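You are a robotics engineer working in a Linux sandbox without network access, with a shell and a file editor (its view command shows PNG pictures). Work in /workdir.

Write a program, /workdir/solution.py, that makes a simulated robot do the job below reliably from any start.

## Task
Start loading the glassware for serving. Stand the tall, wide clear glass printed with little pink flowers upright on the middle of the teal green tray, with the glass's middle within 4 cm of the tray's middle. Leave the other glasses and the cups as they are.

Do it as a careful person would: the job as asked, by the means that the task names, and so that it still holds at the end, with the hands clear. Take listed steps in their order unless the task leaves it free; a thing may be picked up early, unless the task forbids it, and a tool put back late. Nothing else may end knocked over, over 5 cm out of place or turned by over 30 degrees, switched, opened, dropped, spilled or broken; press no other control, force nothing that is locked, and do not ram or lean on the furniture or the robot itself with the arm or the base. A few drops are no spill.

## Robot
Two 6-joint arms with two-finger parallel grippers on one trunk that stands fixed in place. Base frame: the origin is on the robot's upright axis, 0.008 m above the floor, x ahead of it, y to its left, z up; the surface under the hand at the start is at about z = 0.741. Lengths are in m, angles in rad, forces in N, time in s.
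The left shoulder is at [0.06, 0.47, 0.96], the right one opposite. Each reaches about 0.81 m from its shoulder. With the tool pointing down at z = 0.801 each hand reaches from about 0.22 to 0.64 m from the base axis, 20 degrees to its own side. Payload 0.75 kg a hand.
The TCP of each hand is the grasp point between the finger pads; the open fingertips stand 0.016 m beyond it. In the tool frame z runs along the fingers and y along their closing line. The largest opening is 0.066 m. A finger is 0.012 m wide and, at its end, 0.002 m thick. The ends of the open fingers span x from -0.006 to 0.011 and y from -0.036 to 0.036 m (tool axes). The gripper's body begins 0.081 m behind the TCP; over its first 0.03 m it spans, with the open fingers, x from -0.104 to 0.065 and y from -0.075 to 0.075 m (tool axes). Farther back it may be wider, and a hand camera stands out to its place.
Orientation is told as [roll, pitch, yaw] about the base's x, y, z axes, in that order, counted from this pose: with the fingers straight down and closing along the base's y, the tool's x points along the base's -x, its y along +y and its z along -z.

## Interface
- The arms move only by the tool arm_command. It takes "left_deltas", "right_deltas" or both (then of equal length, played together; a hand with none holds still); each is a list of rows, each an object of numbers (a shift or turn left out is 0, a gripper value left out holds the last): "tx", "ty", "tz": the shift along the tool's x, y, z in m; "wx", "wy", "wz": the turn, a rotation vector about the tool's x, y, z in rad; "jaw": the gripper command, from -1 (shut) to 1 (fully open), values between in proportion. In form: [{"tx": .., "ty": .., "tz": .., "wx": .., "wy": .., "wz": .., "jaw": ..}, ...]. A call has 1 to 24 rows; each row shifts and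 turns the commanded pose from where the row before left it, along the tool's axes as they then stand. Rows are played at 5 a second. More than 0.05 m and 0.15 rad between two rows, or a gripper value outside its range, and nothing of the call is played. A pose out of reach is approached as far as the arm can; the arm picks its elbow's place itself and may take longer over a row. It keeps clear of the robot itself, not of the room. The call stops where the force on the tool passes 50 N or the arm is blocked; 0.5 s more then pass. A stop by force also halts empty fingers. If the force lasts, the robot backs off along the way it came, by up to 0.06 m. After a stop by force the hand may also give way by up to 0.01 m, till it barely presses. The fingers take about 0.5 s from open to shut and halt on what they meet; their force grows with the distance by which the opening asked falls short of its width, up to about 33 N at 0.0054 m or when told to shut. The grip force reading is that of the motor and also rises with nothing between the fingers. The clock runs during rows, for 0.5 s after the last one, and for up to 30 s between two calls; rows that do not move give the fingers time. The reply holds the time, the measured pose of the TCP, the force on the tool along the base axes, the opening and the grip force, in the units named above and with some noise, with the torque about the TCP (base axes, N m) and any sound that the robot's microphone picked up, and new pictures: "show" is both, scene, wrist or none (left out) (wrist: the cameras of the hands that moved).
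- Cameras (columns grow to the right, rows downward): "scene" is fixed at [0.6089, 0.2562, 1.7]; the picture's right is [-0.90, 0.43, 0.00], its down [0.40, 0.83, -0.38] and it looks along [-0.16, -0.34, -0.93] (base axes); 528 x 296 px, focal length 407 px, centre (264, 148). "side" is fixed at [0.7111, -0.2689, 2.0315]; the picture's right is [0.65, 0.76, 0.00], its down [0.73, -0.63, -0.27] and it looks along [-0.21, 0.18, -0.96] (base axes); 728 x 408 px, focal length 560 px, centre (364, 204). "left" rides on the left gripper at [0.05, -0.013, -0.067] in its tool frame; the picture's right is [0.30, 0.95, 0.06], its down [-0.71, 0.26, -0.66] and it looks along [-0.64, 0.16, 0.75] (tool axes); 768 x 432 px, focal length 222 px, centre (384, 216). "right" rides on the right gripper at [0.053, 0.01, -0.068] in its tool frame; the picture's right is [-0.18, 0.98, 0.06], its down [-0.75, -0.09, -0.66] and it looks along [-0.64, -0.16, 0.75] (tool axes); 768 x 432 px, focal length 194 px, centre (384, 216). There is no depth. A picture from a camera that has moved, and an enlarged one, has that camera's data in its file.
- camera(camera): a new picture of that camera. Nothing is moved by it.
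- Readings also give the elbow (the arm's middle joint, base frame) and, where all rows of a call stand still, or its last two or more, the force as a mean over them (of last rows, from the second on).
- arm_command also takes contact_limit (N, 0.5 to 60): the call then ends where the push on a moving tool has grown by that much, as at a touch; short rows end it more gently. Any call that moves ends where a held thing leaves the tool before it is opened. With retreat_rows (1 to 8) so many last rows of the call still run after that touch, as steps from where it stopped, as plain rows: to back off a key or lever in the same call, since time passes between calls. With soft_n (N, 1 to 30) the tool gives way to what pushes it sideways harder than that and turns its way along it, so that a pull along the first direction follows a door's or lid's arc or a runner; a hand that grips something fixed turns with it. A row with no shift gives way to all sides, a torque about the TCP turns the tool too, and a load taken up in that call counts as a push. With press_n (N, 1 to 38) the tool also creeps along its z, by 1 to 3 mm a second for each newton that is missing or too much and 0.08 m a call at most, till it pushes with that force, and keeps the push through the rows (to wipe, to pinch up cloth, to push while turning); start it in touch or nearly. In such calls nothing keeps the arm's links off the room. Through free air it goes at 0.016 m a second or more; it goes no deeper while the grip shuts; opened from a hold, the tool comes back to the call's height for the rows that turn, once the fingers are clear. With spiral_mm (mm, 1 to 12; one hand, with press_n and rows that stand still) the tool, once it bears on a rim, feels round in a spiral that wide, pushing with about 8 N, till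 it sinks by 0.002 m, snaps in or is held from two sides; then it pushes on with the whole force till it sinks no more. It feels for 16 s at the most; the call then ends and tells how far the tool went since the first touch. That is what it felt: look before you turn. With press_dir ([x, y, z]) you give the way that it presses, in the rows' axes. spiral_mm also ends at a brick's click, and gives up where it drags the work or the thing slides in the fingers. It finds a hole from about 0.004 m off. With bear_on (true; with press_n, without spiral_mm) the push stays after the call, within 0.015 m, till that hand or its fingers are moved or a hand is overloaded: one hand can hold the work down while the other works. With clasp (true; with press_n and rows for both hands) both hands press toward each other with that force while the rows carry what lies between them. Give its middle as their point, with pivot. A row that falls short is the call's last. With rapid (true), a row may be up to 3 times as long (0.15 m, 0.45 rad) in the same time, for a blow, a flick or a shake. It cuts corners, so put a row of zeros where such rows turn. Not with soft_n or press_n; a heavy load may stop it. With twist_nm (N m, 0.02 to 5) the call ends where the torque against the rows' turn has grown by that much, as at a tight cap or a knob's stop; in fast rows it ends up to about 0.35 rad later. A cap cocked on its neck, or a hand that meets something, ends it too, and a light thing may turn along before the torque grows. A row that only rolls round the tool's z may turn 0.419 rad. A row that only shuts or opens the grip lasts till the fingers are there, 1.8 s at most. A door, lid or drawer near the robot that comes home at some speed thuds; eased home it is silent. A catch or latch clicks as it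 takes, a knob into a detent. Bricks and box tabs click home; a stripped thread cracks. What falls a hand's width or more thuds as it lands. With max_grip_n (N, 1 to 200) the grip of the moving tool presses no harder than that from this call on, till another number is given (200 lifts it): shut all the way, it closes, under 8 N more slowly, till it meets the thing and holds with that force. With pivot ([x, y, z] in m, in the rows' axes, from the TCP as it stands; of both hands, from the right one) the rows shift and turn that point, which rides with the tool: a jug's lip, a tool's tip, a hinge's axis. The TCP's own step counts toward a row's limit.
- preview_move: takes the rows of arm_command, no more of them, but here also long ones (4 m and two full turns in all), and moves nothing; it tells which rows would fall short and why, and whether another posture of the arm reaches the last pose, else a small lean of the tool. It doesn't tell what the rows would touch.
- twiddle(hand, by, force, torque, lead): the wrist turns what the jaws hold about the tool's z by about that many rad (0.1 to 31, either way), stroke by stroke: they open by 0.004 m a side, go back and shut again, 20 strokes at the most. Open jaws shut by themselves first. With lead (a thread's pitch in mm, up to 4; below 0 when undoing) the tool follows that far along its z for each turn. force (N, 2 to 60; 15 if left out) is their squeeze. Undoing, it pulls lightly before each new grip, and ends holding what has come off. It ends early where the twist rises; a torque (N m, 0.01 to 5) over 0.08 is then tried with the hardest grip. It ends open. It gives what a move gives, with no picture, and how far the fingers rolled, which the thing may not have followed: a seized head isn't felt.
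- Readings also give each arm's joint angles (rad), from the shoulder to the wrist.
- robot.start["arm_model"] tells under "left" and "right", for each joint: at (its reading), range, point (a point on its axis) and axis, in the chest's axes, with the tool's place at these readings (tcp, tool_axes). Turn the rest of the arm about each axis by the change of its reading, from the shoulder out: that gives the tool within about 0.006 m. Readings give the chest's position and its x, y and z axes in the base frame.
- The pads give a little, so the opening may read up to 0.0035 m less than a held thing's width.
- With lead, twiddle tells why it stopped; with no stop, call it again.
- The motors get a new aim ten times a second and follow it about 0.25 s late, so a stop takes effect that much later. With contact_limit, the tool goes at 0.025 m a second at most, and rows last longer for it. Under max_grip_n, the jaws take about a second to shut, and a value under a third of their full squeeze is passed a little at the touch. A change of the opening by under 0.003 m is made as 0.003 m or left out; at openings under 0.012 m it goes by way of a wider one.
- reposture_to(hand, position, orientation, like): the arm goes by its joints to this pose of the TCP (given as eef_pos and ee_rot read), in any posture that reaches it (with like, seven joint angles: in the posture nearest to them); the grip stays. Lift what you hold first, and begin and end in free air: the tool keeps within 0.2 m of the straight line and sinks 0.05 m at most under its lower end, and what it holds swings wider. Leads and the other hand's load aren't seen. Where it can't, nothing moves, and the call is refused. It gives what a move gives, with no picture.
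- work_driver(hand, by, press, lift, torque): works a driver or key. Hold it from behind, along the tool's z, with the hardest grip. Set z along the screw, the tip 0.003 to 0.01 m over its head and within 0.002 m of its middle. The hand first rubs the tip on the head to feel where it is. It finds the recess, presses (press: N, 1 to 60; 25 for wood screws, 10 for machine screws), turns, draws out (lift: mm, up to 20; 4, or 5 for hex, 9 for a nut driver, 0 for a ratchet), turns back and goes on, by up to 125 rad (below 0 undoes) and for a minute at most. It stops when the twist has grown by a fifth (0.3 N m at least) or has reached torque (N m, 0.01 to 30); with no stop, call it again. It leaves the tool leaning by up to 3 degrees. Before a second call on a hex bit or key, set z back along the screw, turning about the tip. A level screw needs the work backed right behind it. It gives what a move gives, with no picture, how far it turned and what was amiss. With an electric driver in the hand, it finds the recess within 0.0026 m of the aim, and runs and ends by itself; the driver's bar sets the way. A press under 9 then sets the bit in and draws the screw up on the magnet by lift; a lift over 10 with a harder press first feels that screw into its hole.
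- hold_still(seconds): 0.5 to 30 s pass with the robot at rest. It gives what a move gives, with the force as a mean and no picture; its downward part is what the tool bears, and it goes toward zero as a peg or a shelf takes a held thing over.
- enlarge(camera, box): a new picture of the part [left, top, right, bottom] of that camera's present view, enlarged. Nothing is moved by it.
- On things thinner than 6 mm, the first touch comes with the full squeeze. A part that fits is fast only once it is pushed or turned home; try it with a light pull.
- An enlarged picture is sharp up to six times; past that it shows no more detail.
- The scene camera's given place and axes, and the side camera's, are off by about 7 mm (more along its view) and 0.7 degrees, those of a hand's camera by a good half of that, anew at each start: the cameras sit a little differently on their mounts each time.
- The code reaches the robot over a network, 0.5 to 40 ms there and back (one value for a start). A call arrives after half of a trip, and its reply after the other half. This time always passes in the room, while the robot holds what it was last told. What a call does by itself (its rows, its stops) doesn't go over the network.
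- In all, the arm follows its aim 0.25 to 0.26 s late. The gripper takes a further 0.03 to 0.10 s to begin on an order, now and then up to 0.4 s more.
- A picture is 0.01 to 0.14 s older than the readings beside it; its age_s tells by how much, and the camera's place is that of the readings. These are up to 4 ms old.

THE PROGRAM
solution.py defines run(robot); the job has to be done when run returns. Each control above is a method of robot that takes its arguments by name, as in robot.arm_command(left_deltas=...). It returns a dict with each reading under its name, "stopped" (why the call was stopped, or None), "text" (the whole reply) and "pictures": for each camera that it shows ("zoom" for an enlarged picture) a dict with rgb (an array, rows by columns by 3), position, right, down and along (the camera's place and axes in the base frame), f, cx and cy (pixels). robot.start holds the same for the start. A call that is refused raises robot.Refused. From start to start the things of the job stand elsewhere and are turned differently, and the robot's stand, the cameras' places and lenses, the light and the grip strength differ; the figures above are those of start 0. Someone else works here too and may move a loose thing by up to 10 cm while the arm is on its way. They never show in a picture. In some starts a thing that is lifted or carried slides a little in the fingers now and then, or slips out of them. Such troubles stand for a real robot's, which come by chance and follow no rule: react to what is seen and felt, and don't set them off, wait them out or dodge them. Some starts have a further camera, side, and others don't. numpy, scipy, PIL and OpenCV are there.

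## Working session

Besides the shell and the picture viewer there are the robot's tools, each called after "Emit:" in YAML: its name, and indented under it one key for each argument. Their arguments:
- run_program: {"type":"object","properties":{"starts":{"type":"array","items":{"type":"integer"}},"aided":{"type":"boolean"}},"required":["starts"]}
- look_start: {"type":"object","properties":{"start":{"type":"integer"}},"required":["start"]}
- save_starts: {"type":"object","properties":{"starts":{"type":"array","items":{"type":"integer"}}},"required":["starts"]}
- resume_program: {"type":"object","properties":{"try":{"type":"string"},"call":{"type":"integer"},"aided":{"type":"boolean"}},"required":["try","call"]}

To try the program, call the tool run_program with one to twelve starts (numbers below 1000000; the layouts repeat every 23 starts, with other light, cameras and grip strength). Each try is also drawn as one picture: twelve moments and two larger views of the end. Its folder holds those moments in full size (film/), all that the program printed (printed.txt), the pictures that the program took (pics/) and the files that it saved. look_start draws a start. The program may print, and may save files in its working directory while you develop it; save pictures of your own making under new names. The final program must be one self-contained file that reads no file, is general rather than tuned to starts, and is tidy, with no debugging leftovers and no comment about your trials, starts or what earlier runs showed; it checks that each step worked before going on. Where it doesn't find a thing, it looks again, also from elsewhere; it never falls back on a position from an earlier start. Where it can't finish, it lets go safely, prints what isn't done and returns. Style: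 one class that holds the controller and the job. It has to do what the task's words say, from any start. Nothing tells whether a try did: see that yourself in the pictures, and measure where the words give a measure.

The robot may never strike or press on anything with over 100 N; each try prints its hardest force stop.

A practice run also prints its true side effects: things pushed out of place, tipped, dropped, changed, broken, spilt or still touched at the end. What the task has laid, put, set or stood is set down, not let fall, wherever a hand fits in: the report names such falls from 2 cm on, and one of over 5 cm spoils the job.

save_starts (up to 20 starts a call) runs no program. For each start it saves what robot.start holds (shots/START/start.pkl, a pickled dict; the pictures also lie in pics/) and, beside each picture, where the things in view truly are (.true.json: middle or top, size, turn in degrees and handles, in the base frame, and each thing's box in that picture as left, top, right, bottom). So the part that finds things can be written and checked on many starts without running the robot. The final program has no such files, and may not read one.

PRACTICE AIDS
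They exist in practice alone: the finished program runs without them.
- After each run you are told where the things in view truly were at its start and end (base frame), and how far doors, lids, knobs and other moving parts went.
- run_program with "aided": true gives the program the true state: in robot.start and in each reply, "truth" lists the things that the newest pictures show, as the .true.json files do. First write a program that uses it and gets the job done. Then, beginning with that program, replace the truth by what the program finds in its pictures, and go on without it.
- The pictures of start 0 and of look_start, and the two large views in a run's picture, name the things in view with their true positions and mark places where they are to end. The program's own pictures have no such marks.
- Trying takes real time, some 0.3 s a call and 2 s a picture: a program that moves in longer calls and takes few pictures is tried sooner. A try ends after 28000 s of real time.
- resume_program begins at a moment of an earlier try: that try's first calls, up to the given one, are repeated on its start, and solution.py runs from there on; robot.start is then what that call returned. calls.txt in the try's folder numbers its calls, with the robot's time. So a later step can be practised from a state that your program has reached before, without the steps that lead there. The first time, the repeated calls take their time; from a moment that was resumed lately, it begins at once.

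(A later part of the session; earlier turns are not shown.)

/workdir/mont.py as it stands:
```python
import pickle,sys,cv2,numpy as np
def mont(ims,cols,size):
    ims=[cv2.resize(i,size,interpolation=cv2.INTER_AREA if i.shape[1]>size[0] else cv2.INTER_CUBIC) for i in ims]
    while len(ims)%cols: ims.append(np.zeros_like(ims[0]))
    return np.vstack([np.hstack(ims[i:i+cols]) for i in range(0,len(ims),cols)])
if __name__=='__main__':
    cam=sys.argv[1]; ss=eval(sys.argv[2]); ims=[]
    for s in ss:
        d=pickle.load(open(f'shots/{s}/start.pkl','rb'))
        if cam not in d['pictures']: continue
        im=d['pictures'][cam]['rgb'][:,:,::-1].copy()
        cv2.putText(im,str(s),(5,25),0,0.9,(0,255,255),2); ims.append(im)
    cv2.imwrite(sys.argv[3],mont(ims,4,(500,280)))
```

View /workdir/v/m_scene.png

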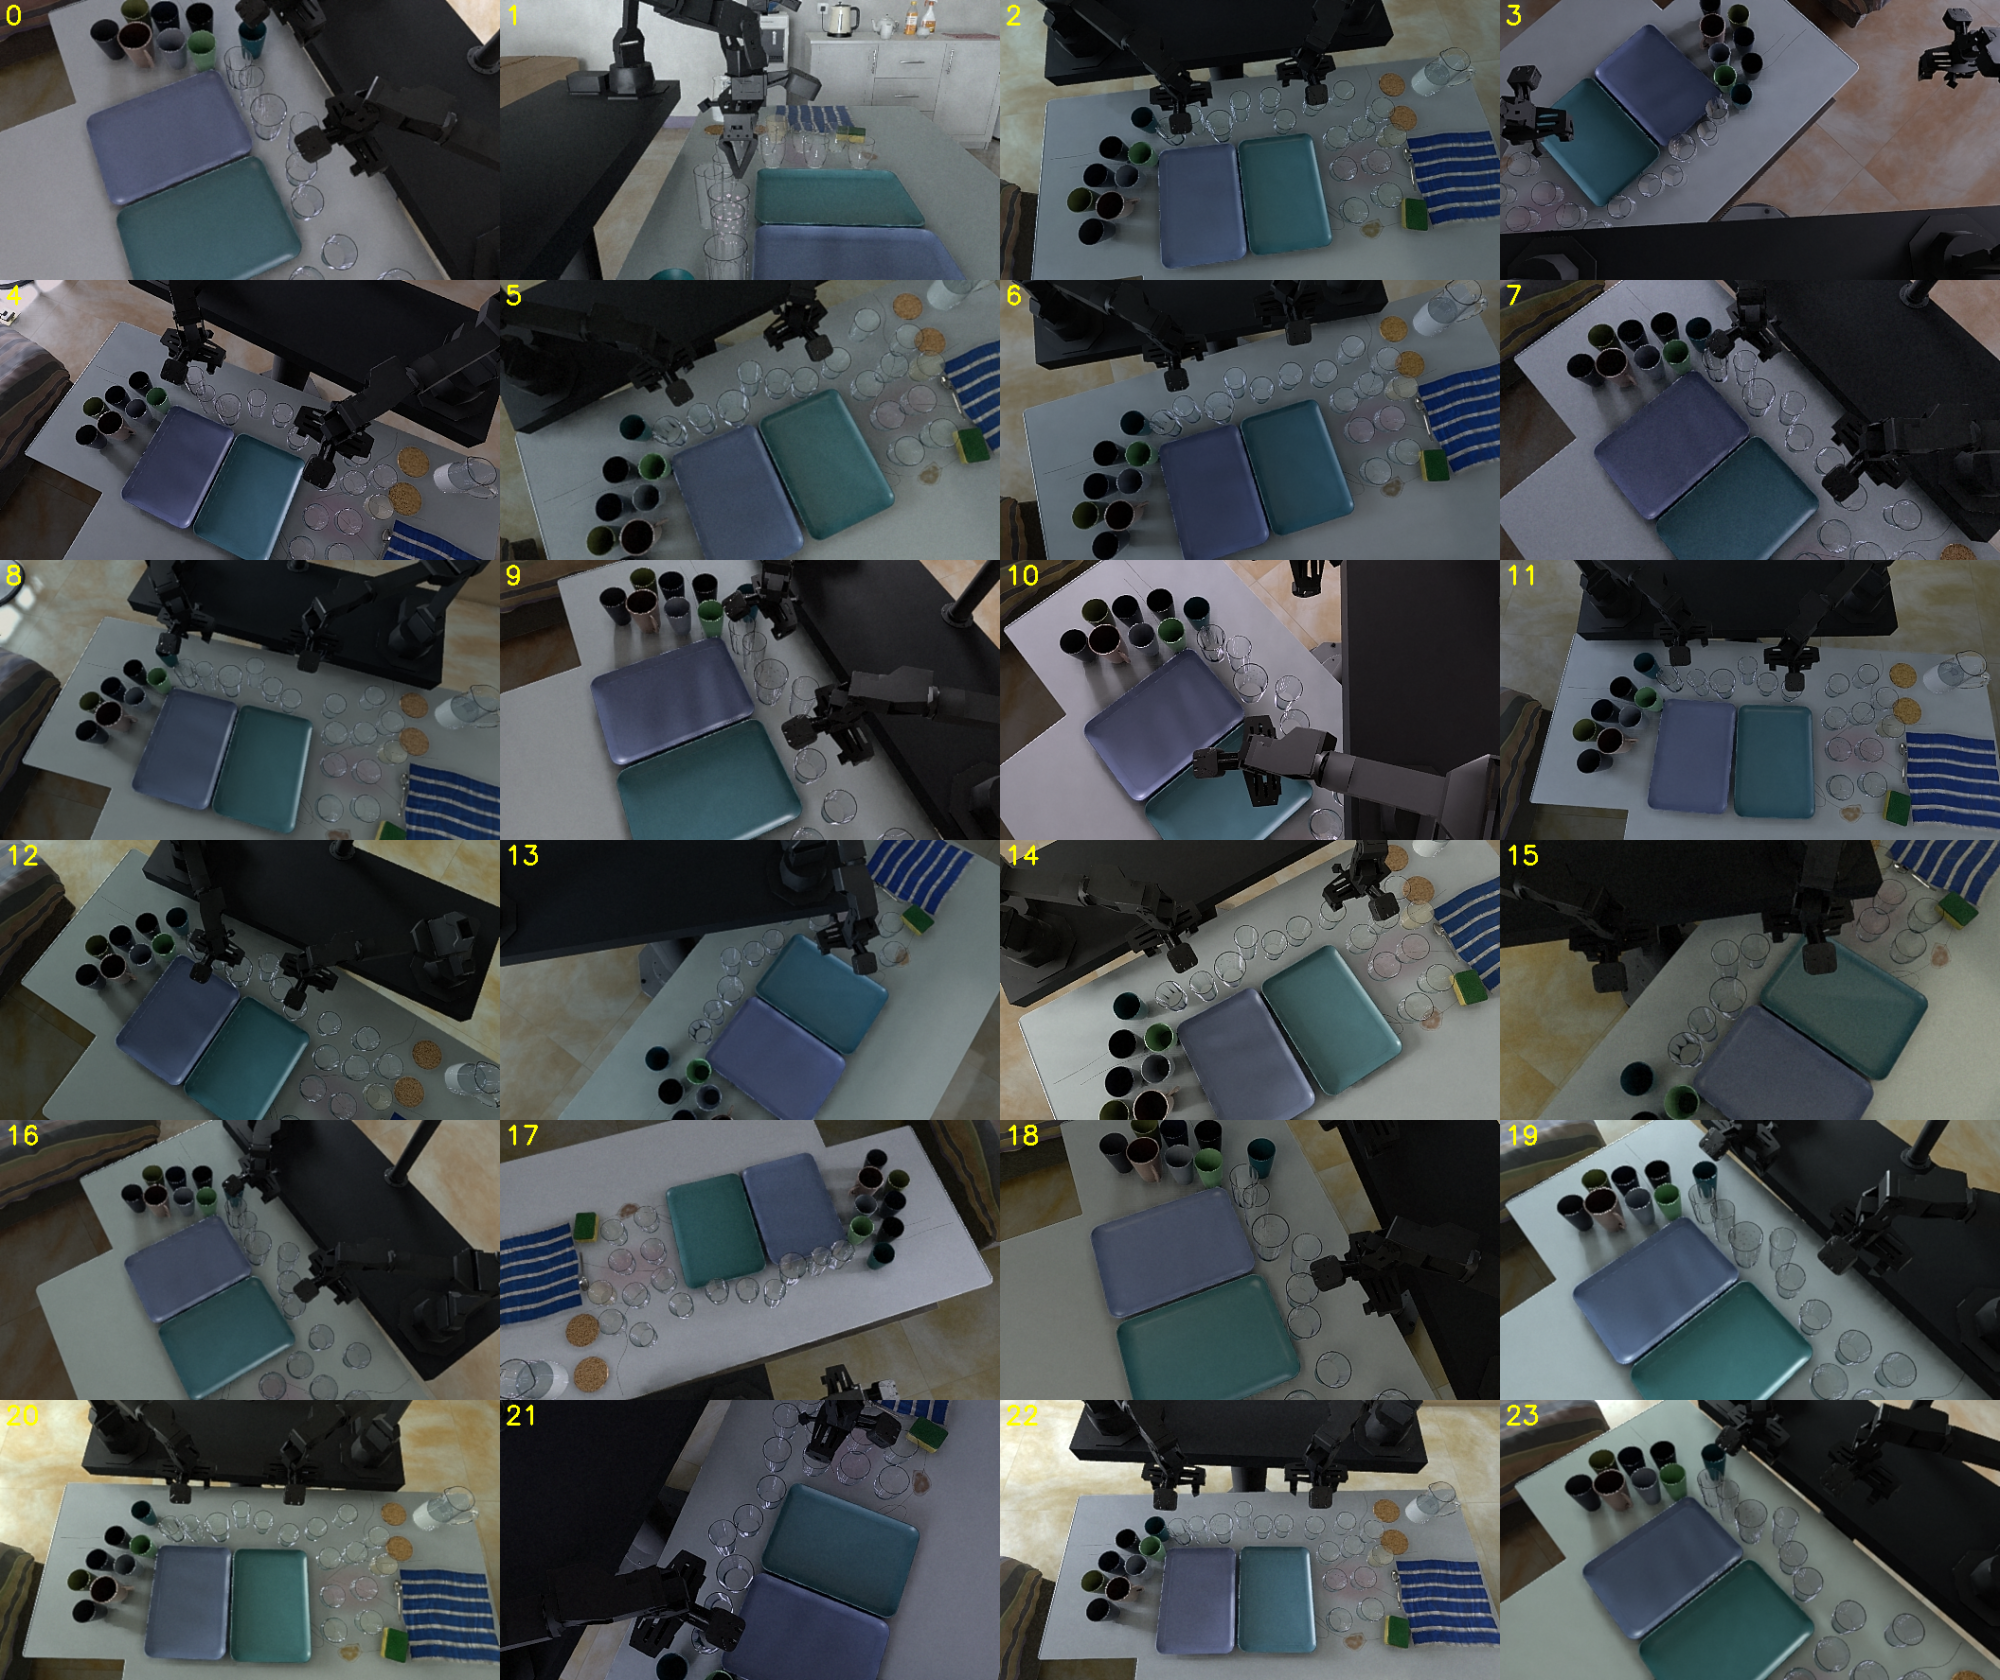

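View /workdir/v/m_side.png

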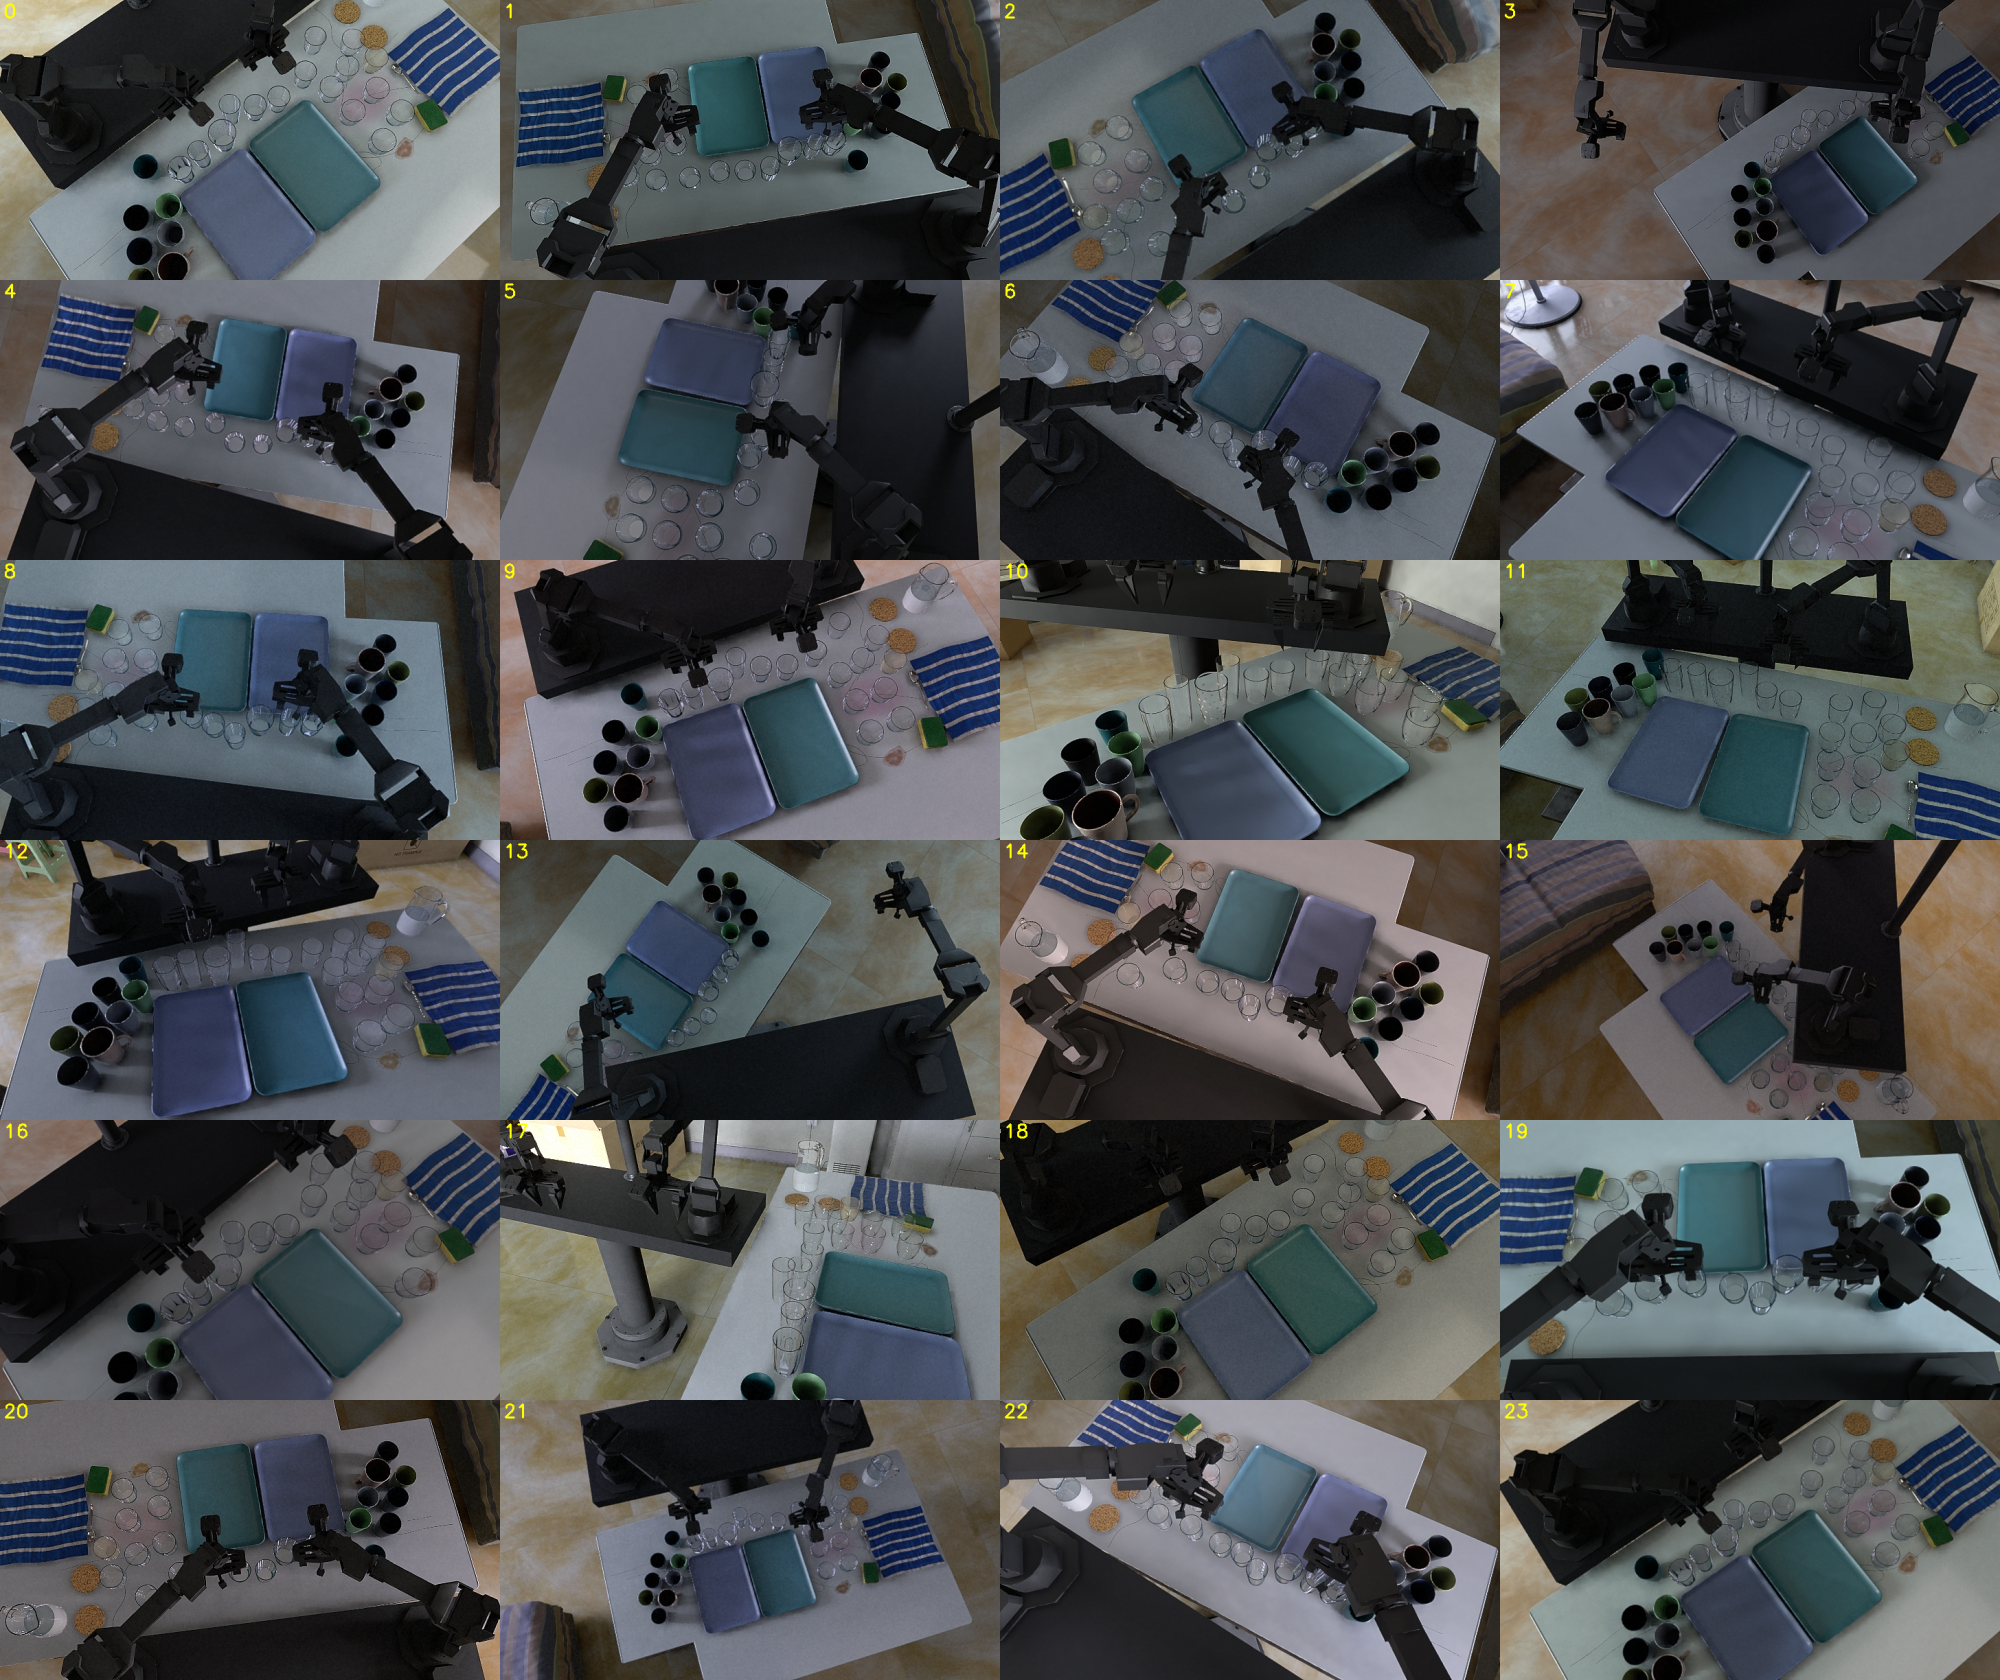

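```bash
cd /workdir; cat > solution.py <<'E'
import numpy as np, pickle
from scipy.spatial.transform import Rotation as Ro
R0=np.diag([-1.,1,-1])
def pose(r,h): return np.array(r[h+'_eef_pos']), Ro.from_euler('xyz',r[h+'_ee_rot']).as_matrix()@R0
def proj(c,p):
    d=np.array(p)-c['position']; z=d@c['along']
    return np.array([c['cx']+c['f']*(d@c['right'])/z, c['cy']+c['f']*(d@c['down'])/z])
def rows(p0,Ra,p1,Rb,step=0.03,rs=0.1):
    w=Ro.from_matrix(Ra.T@Rb).as_rotvec()
    n=int(max(1,np.ceil(np.linalg.norm(p1-p0)/step),np.ceil(np.linalg.norm(w)/rs)))
    out=[];R=Ra
    for i in range(n):
        t=R.T@(p1-p0)/n
        out.append(dict(zip('tx ty tz wx wy wz'.split(),map(float,[*t,*(w/n)]))))
        R=R@Ro.from_rotvec(w/n).as_matrix()
    return out
def tool(az,lean): return Ro.from_euler('yz',[-lean,az]).as_matrix()@R0
def run(robot):
    s=robot.start
    T=s['truth']; print(type(T), str(T)[:600])
    th=T['things'] if isinstance(T,dict) else T
    g=[t for t in th if t['name']=='floral glass'][0]
    c=np.array(g['centre']); top=g['foot_top_z'][1]
    for cam in ('scene','side'):
        C=s['pictures'][cam]; u=proj(C,c); H,W=C['rgb'].shape[:2]
        for k in (3,6):
            r=robot.enlarge(camera=cam,box=[int(u[0]-W/k/2),int(u[1]-H/k/2),int(u[0]+W/k/2),int(u[1]+H/k/2)])
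            z=r['pictures']['zoom']; print(r['text'],{a:(b if a!='rgb' else b.shape) for a,b in z.items()}, list(r))
    r=robot.enlarge(camera='scene',box=[200,80,300,180]); print(r['pictures']['zoom']['rgb'].shape)
    p,R=pose(s,'left')
    for (p1,R1) in [(p+[0.05,0,0.05],R),(p+[0.05,0,0.05],R),(p+[0.05,0,0.05],R),(p+[0.05,0,0.052],R),(p+[0.05,0,0.054],R),
                    (np.array([c[0]+0.043,c[1]+0.1,top+0.14]),tool(-np.pi/2,0.0)),(np.array([c[0]+0.043,c[1]+0.06,top+0.08]),tool(-np.pi/2,0.35)),(np.array([c[0]+0.043,c[1]+0.03,top+0.05]),tool(-np.pi/2,0.7))]:
        r=robot.arm_command(left_deltas=rows(p,R,p1,R1),show='wrist' if R1 is not R else 'none')
        p,R=p1,R1
        q,Q=pose(r,'left'); print('cmd',p.round(4),'err',(q-p).round(4),Ro.from_matrix(Q@R.T).as_rotvec().round(3),r['left_ft_force'],r['left_joint angles'],r['stopped'],r['time'])
    print(r['text'])
    robot.camera(camera='right')
    for cam in ('scene','side'):
        C=s['pictures'][cam]; u=proj(C,p-0.06*R[:,2]); H,W=C['rgb'].shape[:2];k=3
        robot.enlarge(camera=cam,box=[int(u[0]-W/k/2),int(u[1]-H/k/2),int(u[0]+W/k/2),int(u[1]+H/k/2)])
    robot.enlarge(camera='left',box=[192,0,576,216])
E
```

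```text
(no output)
```

Emit:
run_program:
  starts: [0]
  aided: true

```text
start 0: the program ran to its end; ended at 9 s after 17 calls; force stops 0; side effects: none; picture: runs/003_start0/film.png
truly, at the start (base frame, m): floral glass middle [0.387, -0.098, 0.809], turned 28.0 degrees; tray green top [0.638, 0.086, 0.745], turned 88.0 degrees; short glass middle [0.399, 0.133, 0.788], turned 95.0 degrees; short glass middle [0.372, 0.052, 0.788], turned 104.0 degrees; plain highball glass middle [0.332, -0.022, 0.813], turned -21.0 degrees; slim glass middle [0.388, -0.193, 0.815], turned -21.0 degrees; short glass middle [0.388, 0.264, 0.788], turned 74.0 degrees; faceted glass middle [0.39, -0.268, 0.805], turned 54.0 degrees; plastic cup middle [0.312, -0.348, 0.795], turned -130.0 degrees; dimpled glass middle [0.487, 0.294, 0.784], turned 104.0 degrees; short glass middle [0.312, 0.381, 0.788], turned 104.0 degrees; mint plastic cup middle [0.454, -0.367, 0.795], turned -111.0 degrees; dimpled glass middle [0.465, 0.391, 0.784], turned 104.0 degrees; dimpled glass middle [0.596, 0.292, 0.784], turned 23.0 degrees; tray middle [0.638, 0.086, 0.752], turned 88.0 degrees; plastic cup middle [0.421, -0.462, 0.795], turned -71.0 degrees
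truly, at the end (base frame, m): floral glass middle [0.387, -0.098, 0.809], turned 28.0 degrees; tray green top [0.638, 0.086, 0.745], turned 88.0 degrees; short glass middle [0.372, 0.052, 0.788], turned 104.0 degrees; plain highball glass middle [0.332, -0.022, 0.813], turned -21.0 degrees; short glass middle [0.399, 0.133, 0.788], turned 95.0 degrees; slim glass middle [0.388, -0.193, 0.815], turned -21.0 degrees; tray middle [0.638, 0.086, 0.752], turned 88.0 degrees; short glass middle [0.388, 0.264, 0.788], turned 74.0 degrees; faceted glass middle [0.39, -0.268, 0.805], turned 54.0 degrees; dimpled glass middle [0.487, 0.294, 0.784], turned 104.0 degrees; plastic cup middle [0.312, -0.348, 0.795], turned -130.0 degrees; tray middle [0.63, -0.201, 0.752], turned 89.0 degrees; dimpled glass middle [0.596, 0.292, 0.784], turned 23.0 degrees; mint plastic cup middle [0.454, -0.367, 0.795], turned -111.0 degrees; dimpled glass middle [0.465, 0.391, 0.784], turned 104.0 degrees; short glass middle [0.312, 0.381, 0.788], turned 104.0 degrees
} ['stopped', 'text', '3.00 times; it has an f, cx and cy of its own', 'truth', 'pictures']
5.97 times; it has an f, cx and cy of its own {'position': array([ 0.7111, -0.2689,  2.0315]), 'right': array([0.65  , 0.7599, 0.    ]), 'down': array([ 0.7311, -0.6253, -0.273 ]), 'along': array([-0.2075,  0.1774, -0.962 ]), 'f': 3344.5, 'cx': 578.8, 'cy': 233.8, 'age_s': 0.051, 'rgb': (408, 728, 3)} ['stopped', 'text', '5.97 times; it has an f, cx and cy of its own', 'truth', 'pictures']
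(296, 528, 3)
cmd [0.3857 0.1126 1.0738] err [-0.0027  0.0013  0.0042] [-0.005 -0.002  0.   ] [-16.2, 17.6, -12.5] [0.834, 0.49, 0.0, 0.806, 0.0, 1.854, 0.834] None 1.2
cmd [0.3857 0.1126 1.0738] err [-0.0016  0.0006  0.0047] [-0.005 -0.002  0.002] [-18.3, 19.1, -13.9] [0.834, 0.497, 0.0, 0.792, 0.0, 1.862, 0.834] None 1.9
cmd [0.3857 0.1126 1.0738] err [-0.0016  0.0006  0.0047] [-0.005 -0.002  0.002] [-18.0, 18.9, -13.5] [0.834, 0.497, 0.0, 0.792, 0.0, 1.862, 0.834] None 2.7
cmd [0.3857 0.1126 1.0758] err [-0.0017  0.0005  0.0047] [-0.005 -0.002  0.   ] [-17.2, 18.6, -13.3] [0.834, 0.501, 0.0, 0.782, 0.0, 1.869, 0.833] None 3.4
cmd [0.3857 0.1126 1.0778] err [-0.0014  0.0006  0.0046] [-0.005 -0.002  0.   ] [-17.5, 19.3, -15.1] [0.834, 0.504, 0.0, 0.768, 0.0, 1.878, 0.833] None 4.1
cmd [0.43  0.002 1.017] err [-0.0264  0.0676  0.0399] [ 0.001 -0.002  0.941] [-8.5, 10.5, -3.6] [0.862, 0.826, 0.0, 0.272, -0.002, 2.046, 0.232] None 6.0
cmd [ 0.43  -0.038  0.957] err [0.0068 0.0838 0.0216] [0.044 0.012 0.933] [17.8, -21.1, 3.6] [0.873, 0.557, 0.0, 1.061, -0.082, 1.227, 0.25] None 7.4
cmd [ 0.43  -0.068  0.927] err [0.0299 0.0967 0.0193] [0.043 0.012 0.936] [14.4, -17.9, -1.7] [0.888, 0.483, 0.0, 1.405, -0.274, 0.634, 0.421] None 8.7
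time: 8.7
left_eef_pos: [0.4599, 0.0287, 0.9463]
left_ee_rot: [0.01, -0.658, -0.641]
left_ft_force: [14.4, -17.9, -1.7]
left_ft_torque: [0.19, 0.26, 0.08]
left_opening: 0.0659
left_gripper_force: 0.1
left_joint angles: [0.888, 0.483, 0.0, 1.405, -0.274, 0.634, 0.421]
left_elbow: [0.1809, 0.3212, 1.198]
right_eef_pos: [0.3189, -0.156, 1.0661]
right_ee_rot: [-0.01, 0.007, 0.0]
right_ft_force: [-4.3, -4.8, -5.5]
right_ft_torque: [0.32, -0.13, 0.01]
right_opening: 0.0659
right_gripper_force: 0.1
right_joint angles: [0.883, 0.173, 0.0, 1.33, -0.002, 1.653, 0.881]
right_elbow: [0.13, -0.3852, 1.245]
left joints allow a turn about the tool's z of: [3.491, -2.618]
chest position: [-0.0, -0.0, 0.9599]
chest axes: [[1.0, 0.0, 0.0], [0.0, 1.0, 0.0], [0.0, 0.0, 1.0]]
```

```bash
cd /workdir; ls runs runs/003_start0 runs/003_start0/pics | head -80; cut -c1-330 runs/003_start0/printed.txt | head -4; cut -c1-200 runs/003_start0/calls.txt
```

```text
runs:
003_start0

runs/003_start0:
calls.txt
film
film.png
pics
printed.txt
solution.py

runs/003_start0/pics:
000_left.json
000_left.png
000_right.json
000_right.png
000_scene.json
000_scene.png
000_side.json
000_side.png
001_zoom.json
001_zoom.png
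002_zoom.json
002_zoom.png
003_zoom.json
003_zoom.png
004_zoom.json
004_zoom.png
005_zoom.json
005_zoom.png
011_left.json
011_left.png
013_left.json
013_left.png
014_left.json
014_left.png
015_right.json
015_right.png
016_zoom.json
016_zoom.png
017_zoom.json
017_zoom.png
018_zoom.json
018_zoom.png
<class 'list'> [{'name': 'floral glass', 'centre': [0.387, -0.098, 0.809], 'size': [0.09, 0.087, 0.136], 'yaw': 28.0, 'tilt': 0, 'foot_top_z': [0.741, 0.877]}, {'name': 'tray green', 'top': [0.638, 0.086, 0.745], 'size': [0.243, 0.361], 'yaw': 88.0}, {'name': 'short glass', 'centre': [0.399, 0.133, 0.788], 'size': [0.077, 0.075,
2.99 times; it has an f, cx and cy of its own {'position': array([0.6089, 0.2562, 1.7   ]), 'right': array([-0.9014,  0.4329,  0.    ]), 'down': array([ 0.401 ,  0.8349, -0.377 ]), 'along': array([-0.1632, -0.3399, -0.9262]), 'f': 1215.8, 'cx': 207.2, 'cy': 209.3, 'age_s': 0.036, 'rgb': (296, 528, 3)} ['stopped', 'text', '2.99 t
6.00 times; it has an f, cx and cy of its own {'position': array([0.6089, 0.2562, 1.7   ]), 'right': array([-0.9014,  0.4329,  0.    ]), 'down': array([ 0.401 ,  0.8349, -0.377 ]), 'along': array([-0.1632, -0.3399, -0.9262]), 'f': 2439.8, 'cx': 150.0, 'cy': 271.0, 'age_s': 0.023, 'rgb': (296, 528, 3)} ['stopped', 'text', '6.00 t
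3.00 times; it has an f, cx and cy of its own {'position': array([ 0.7111, -0.2689,  2.0315]), 'right': array([0.65  , 0.7599, 0.    ]), 'down': array([ 0.7311, -0.6253, -0.273 ]), 'along': array([-0.2075,  0.1774, -0.962 ]), 'f': 1681.5, 'cx': 472.0, 'cy': 219.0, 'age_s': 0.031, 'rgb': (408, 728, 3)} ['stopped', 'text', '3.00 t
1 0.0 s enlarge
2 0.1 s enlarge
3 0.1 s enlarge
4 0.1 s enlarge
5 0.1 s enlarge
6 1.2 s arm_command
7 1.9 s arm_command
8 2.7 s arm_command
9 3.4 s arm_command
10 4.1 s arm_command
11 6.0 s arm_command
12 7.4 s arm_command
13 8.7 s arm_command
14 8.7 s camera
15 8.7 s enlarge
16 8.7 s enlarge
17 8.8 s enlarge
```

View /workdir/runs/003_start0/film.png

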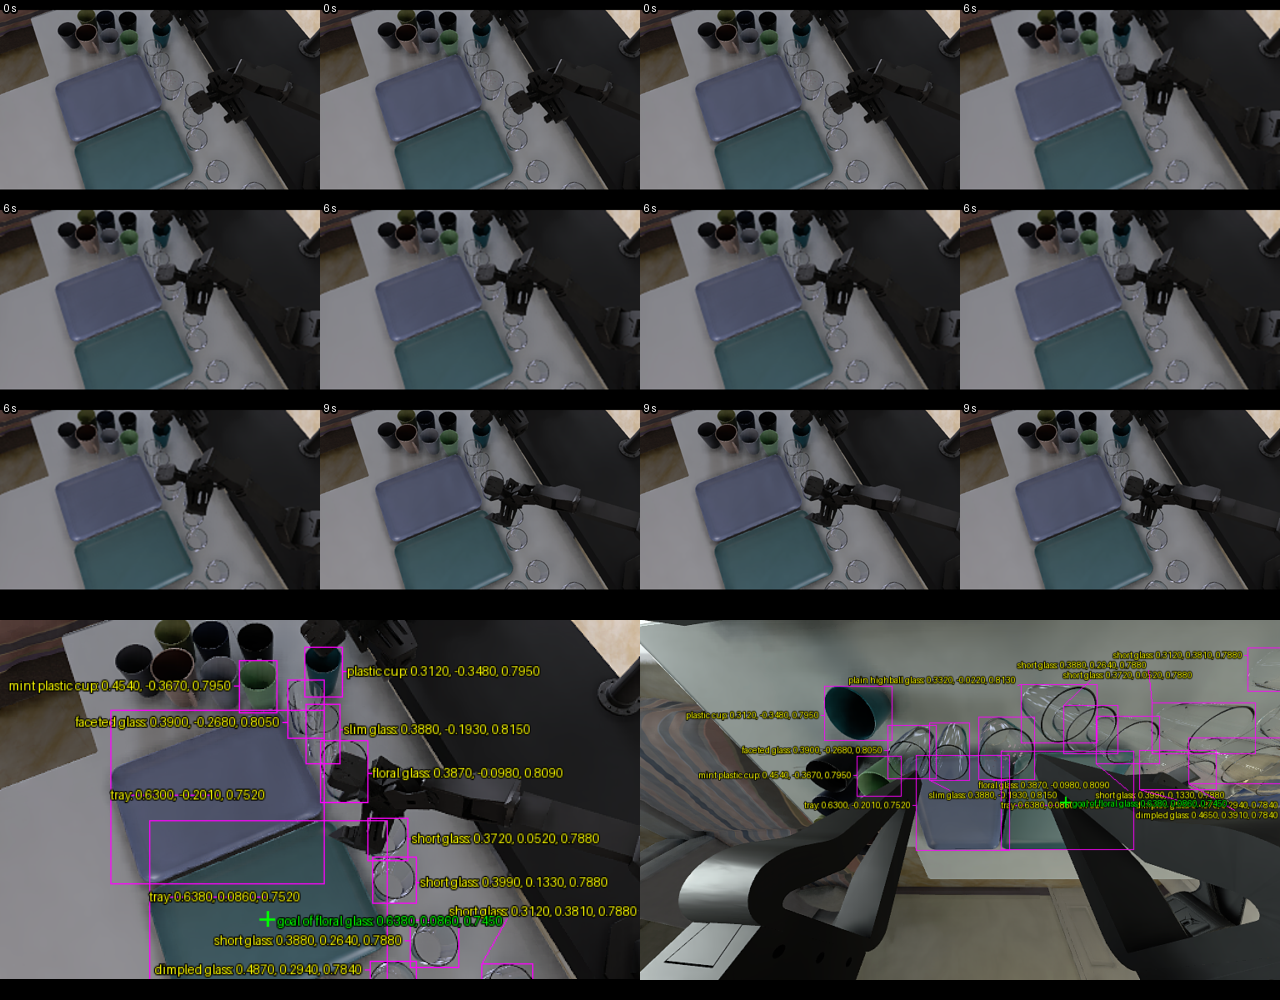

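```bash
cd /workdir; cat > mm.py <<'E'
import sys,cv2
from mont import mont
# usage: mm.py out cols w h files...
out,cols,w,h=sys.argv[1],*map(int,sys.argv[2:5])
cv2.imwrite(out,mont([cv2.imread(f) for f in sys.argv[5:]],cols,(w,h)))
E
P=runs/003_start0/pics; python3 mm.py v/a.png 2 728 408 $P/001_zoom.png $P/002_zoom.png $P/003_zoom.png $P/004_zoom.png $P/016_zoom.png $P/017_zoom.png; python3 mm.py v/b.png 2 768 432 $P/011_left.png $P/013_left.png $P/014_left.png $P/018_zoom.png; cat $P/005_zoom.json
```

```text
{"position": [0.6089, 0.2562, 1.7], "right": [-0.9014, 0.4329, 0.0], "down": [0.401, 0.8349, -0.377], "along": [-0.1632, -0.3399, -0.9262], "f": 1203.6, "cx": 305.4, "cy": 201.3, "age_s": 0.03}
```

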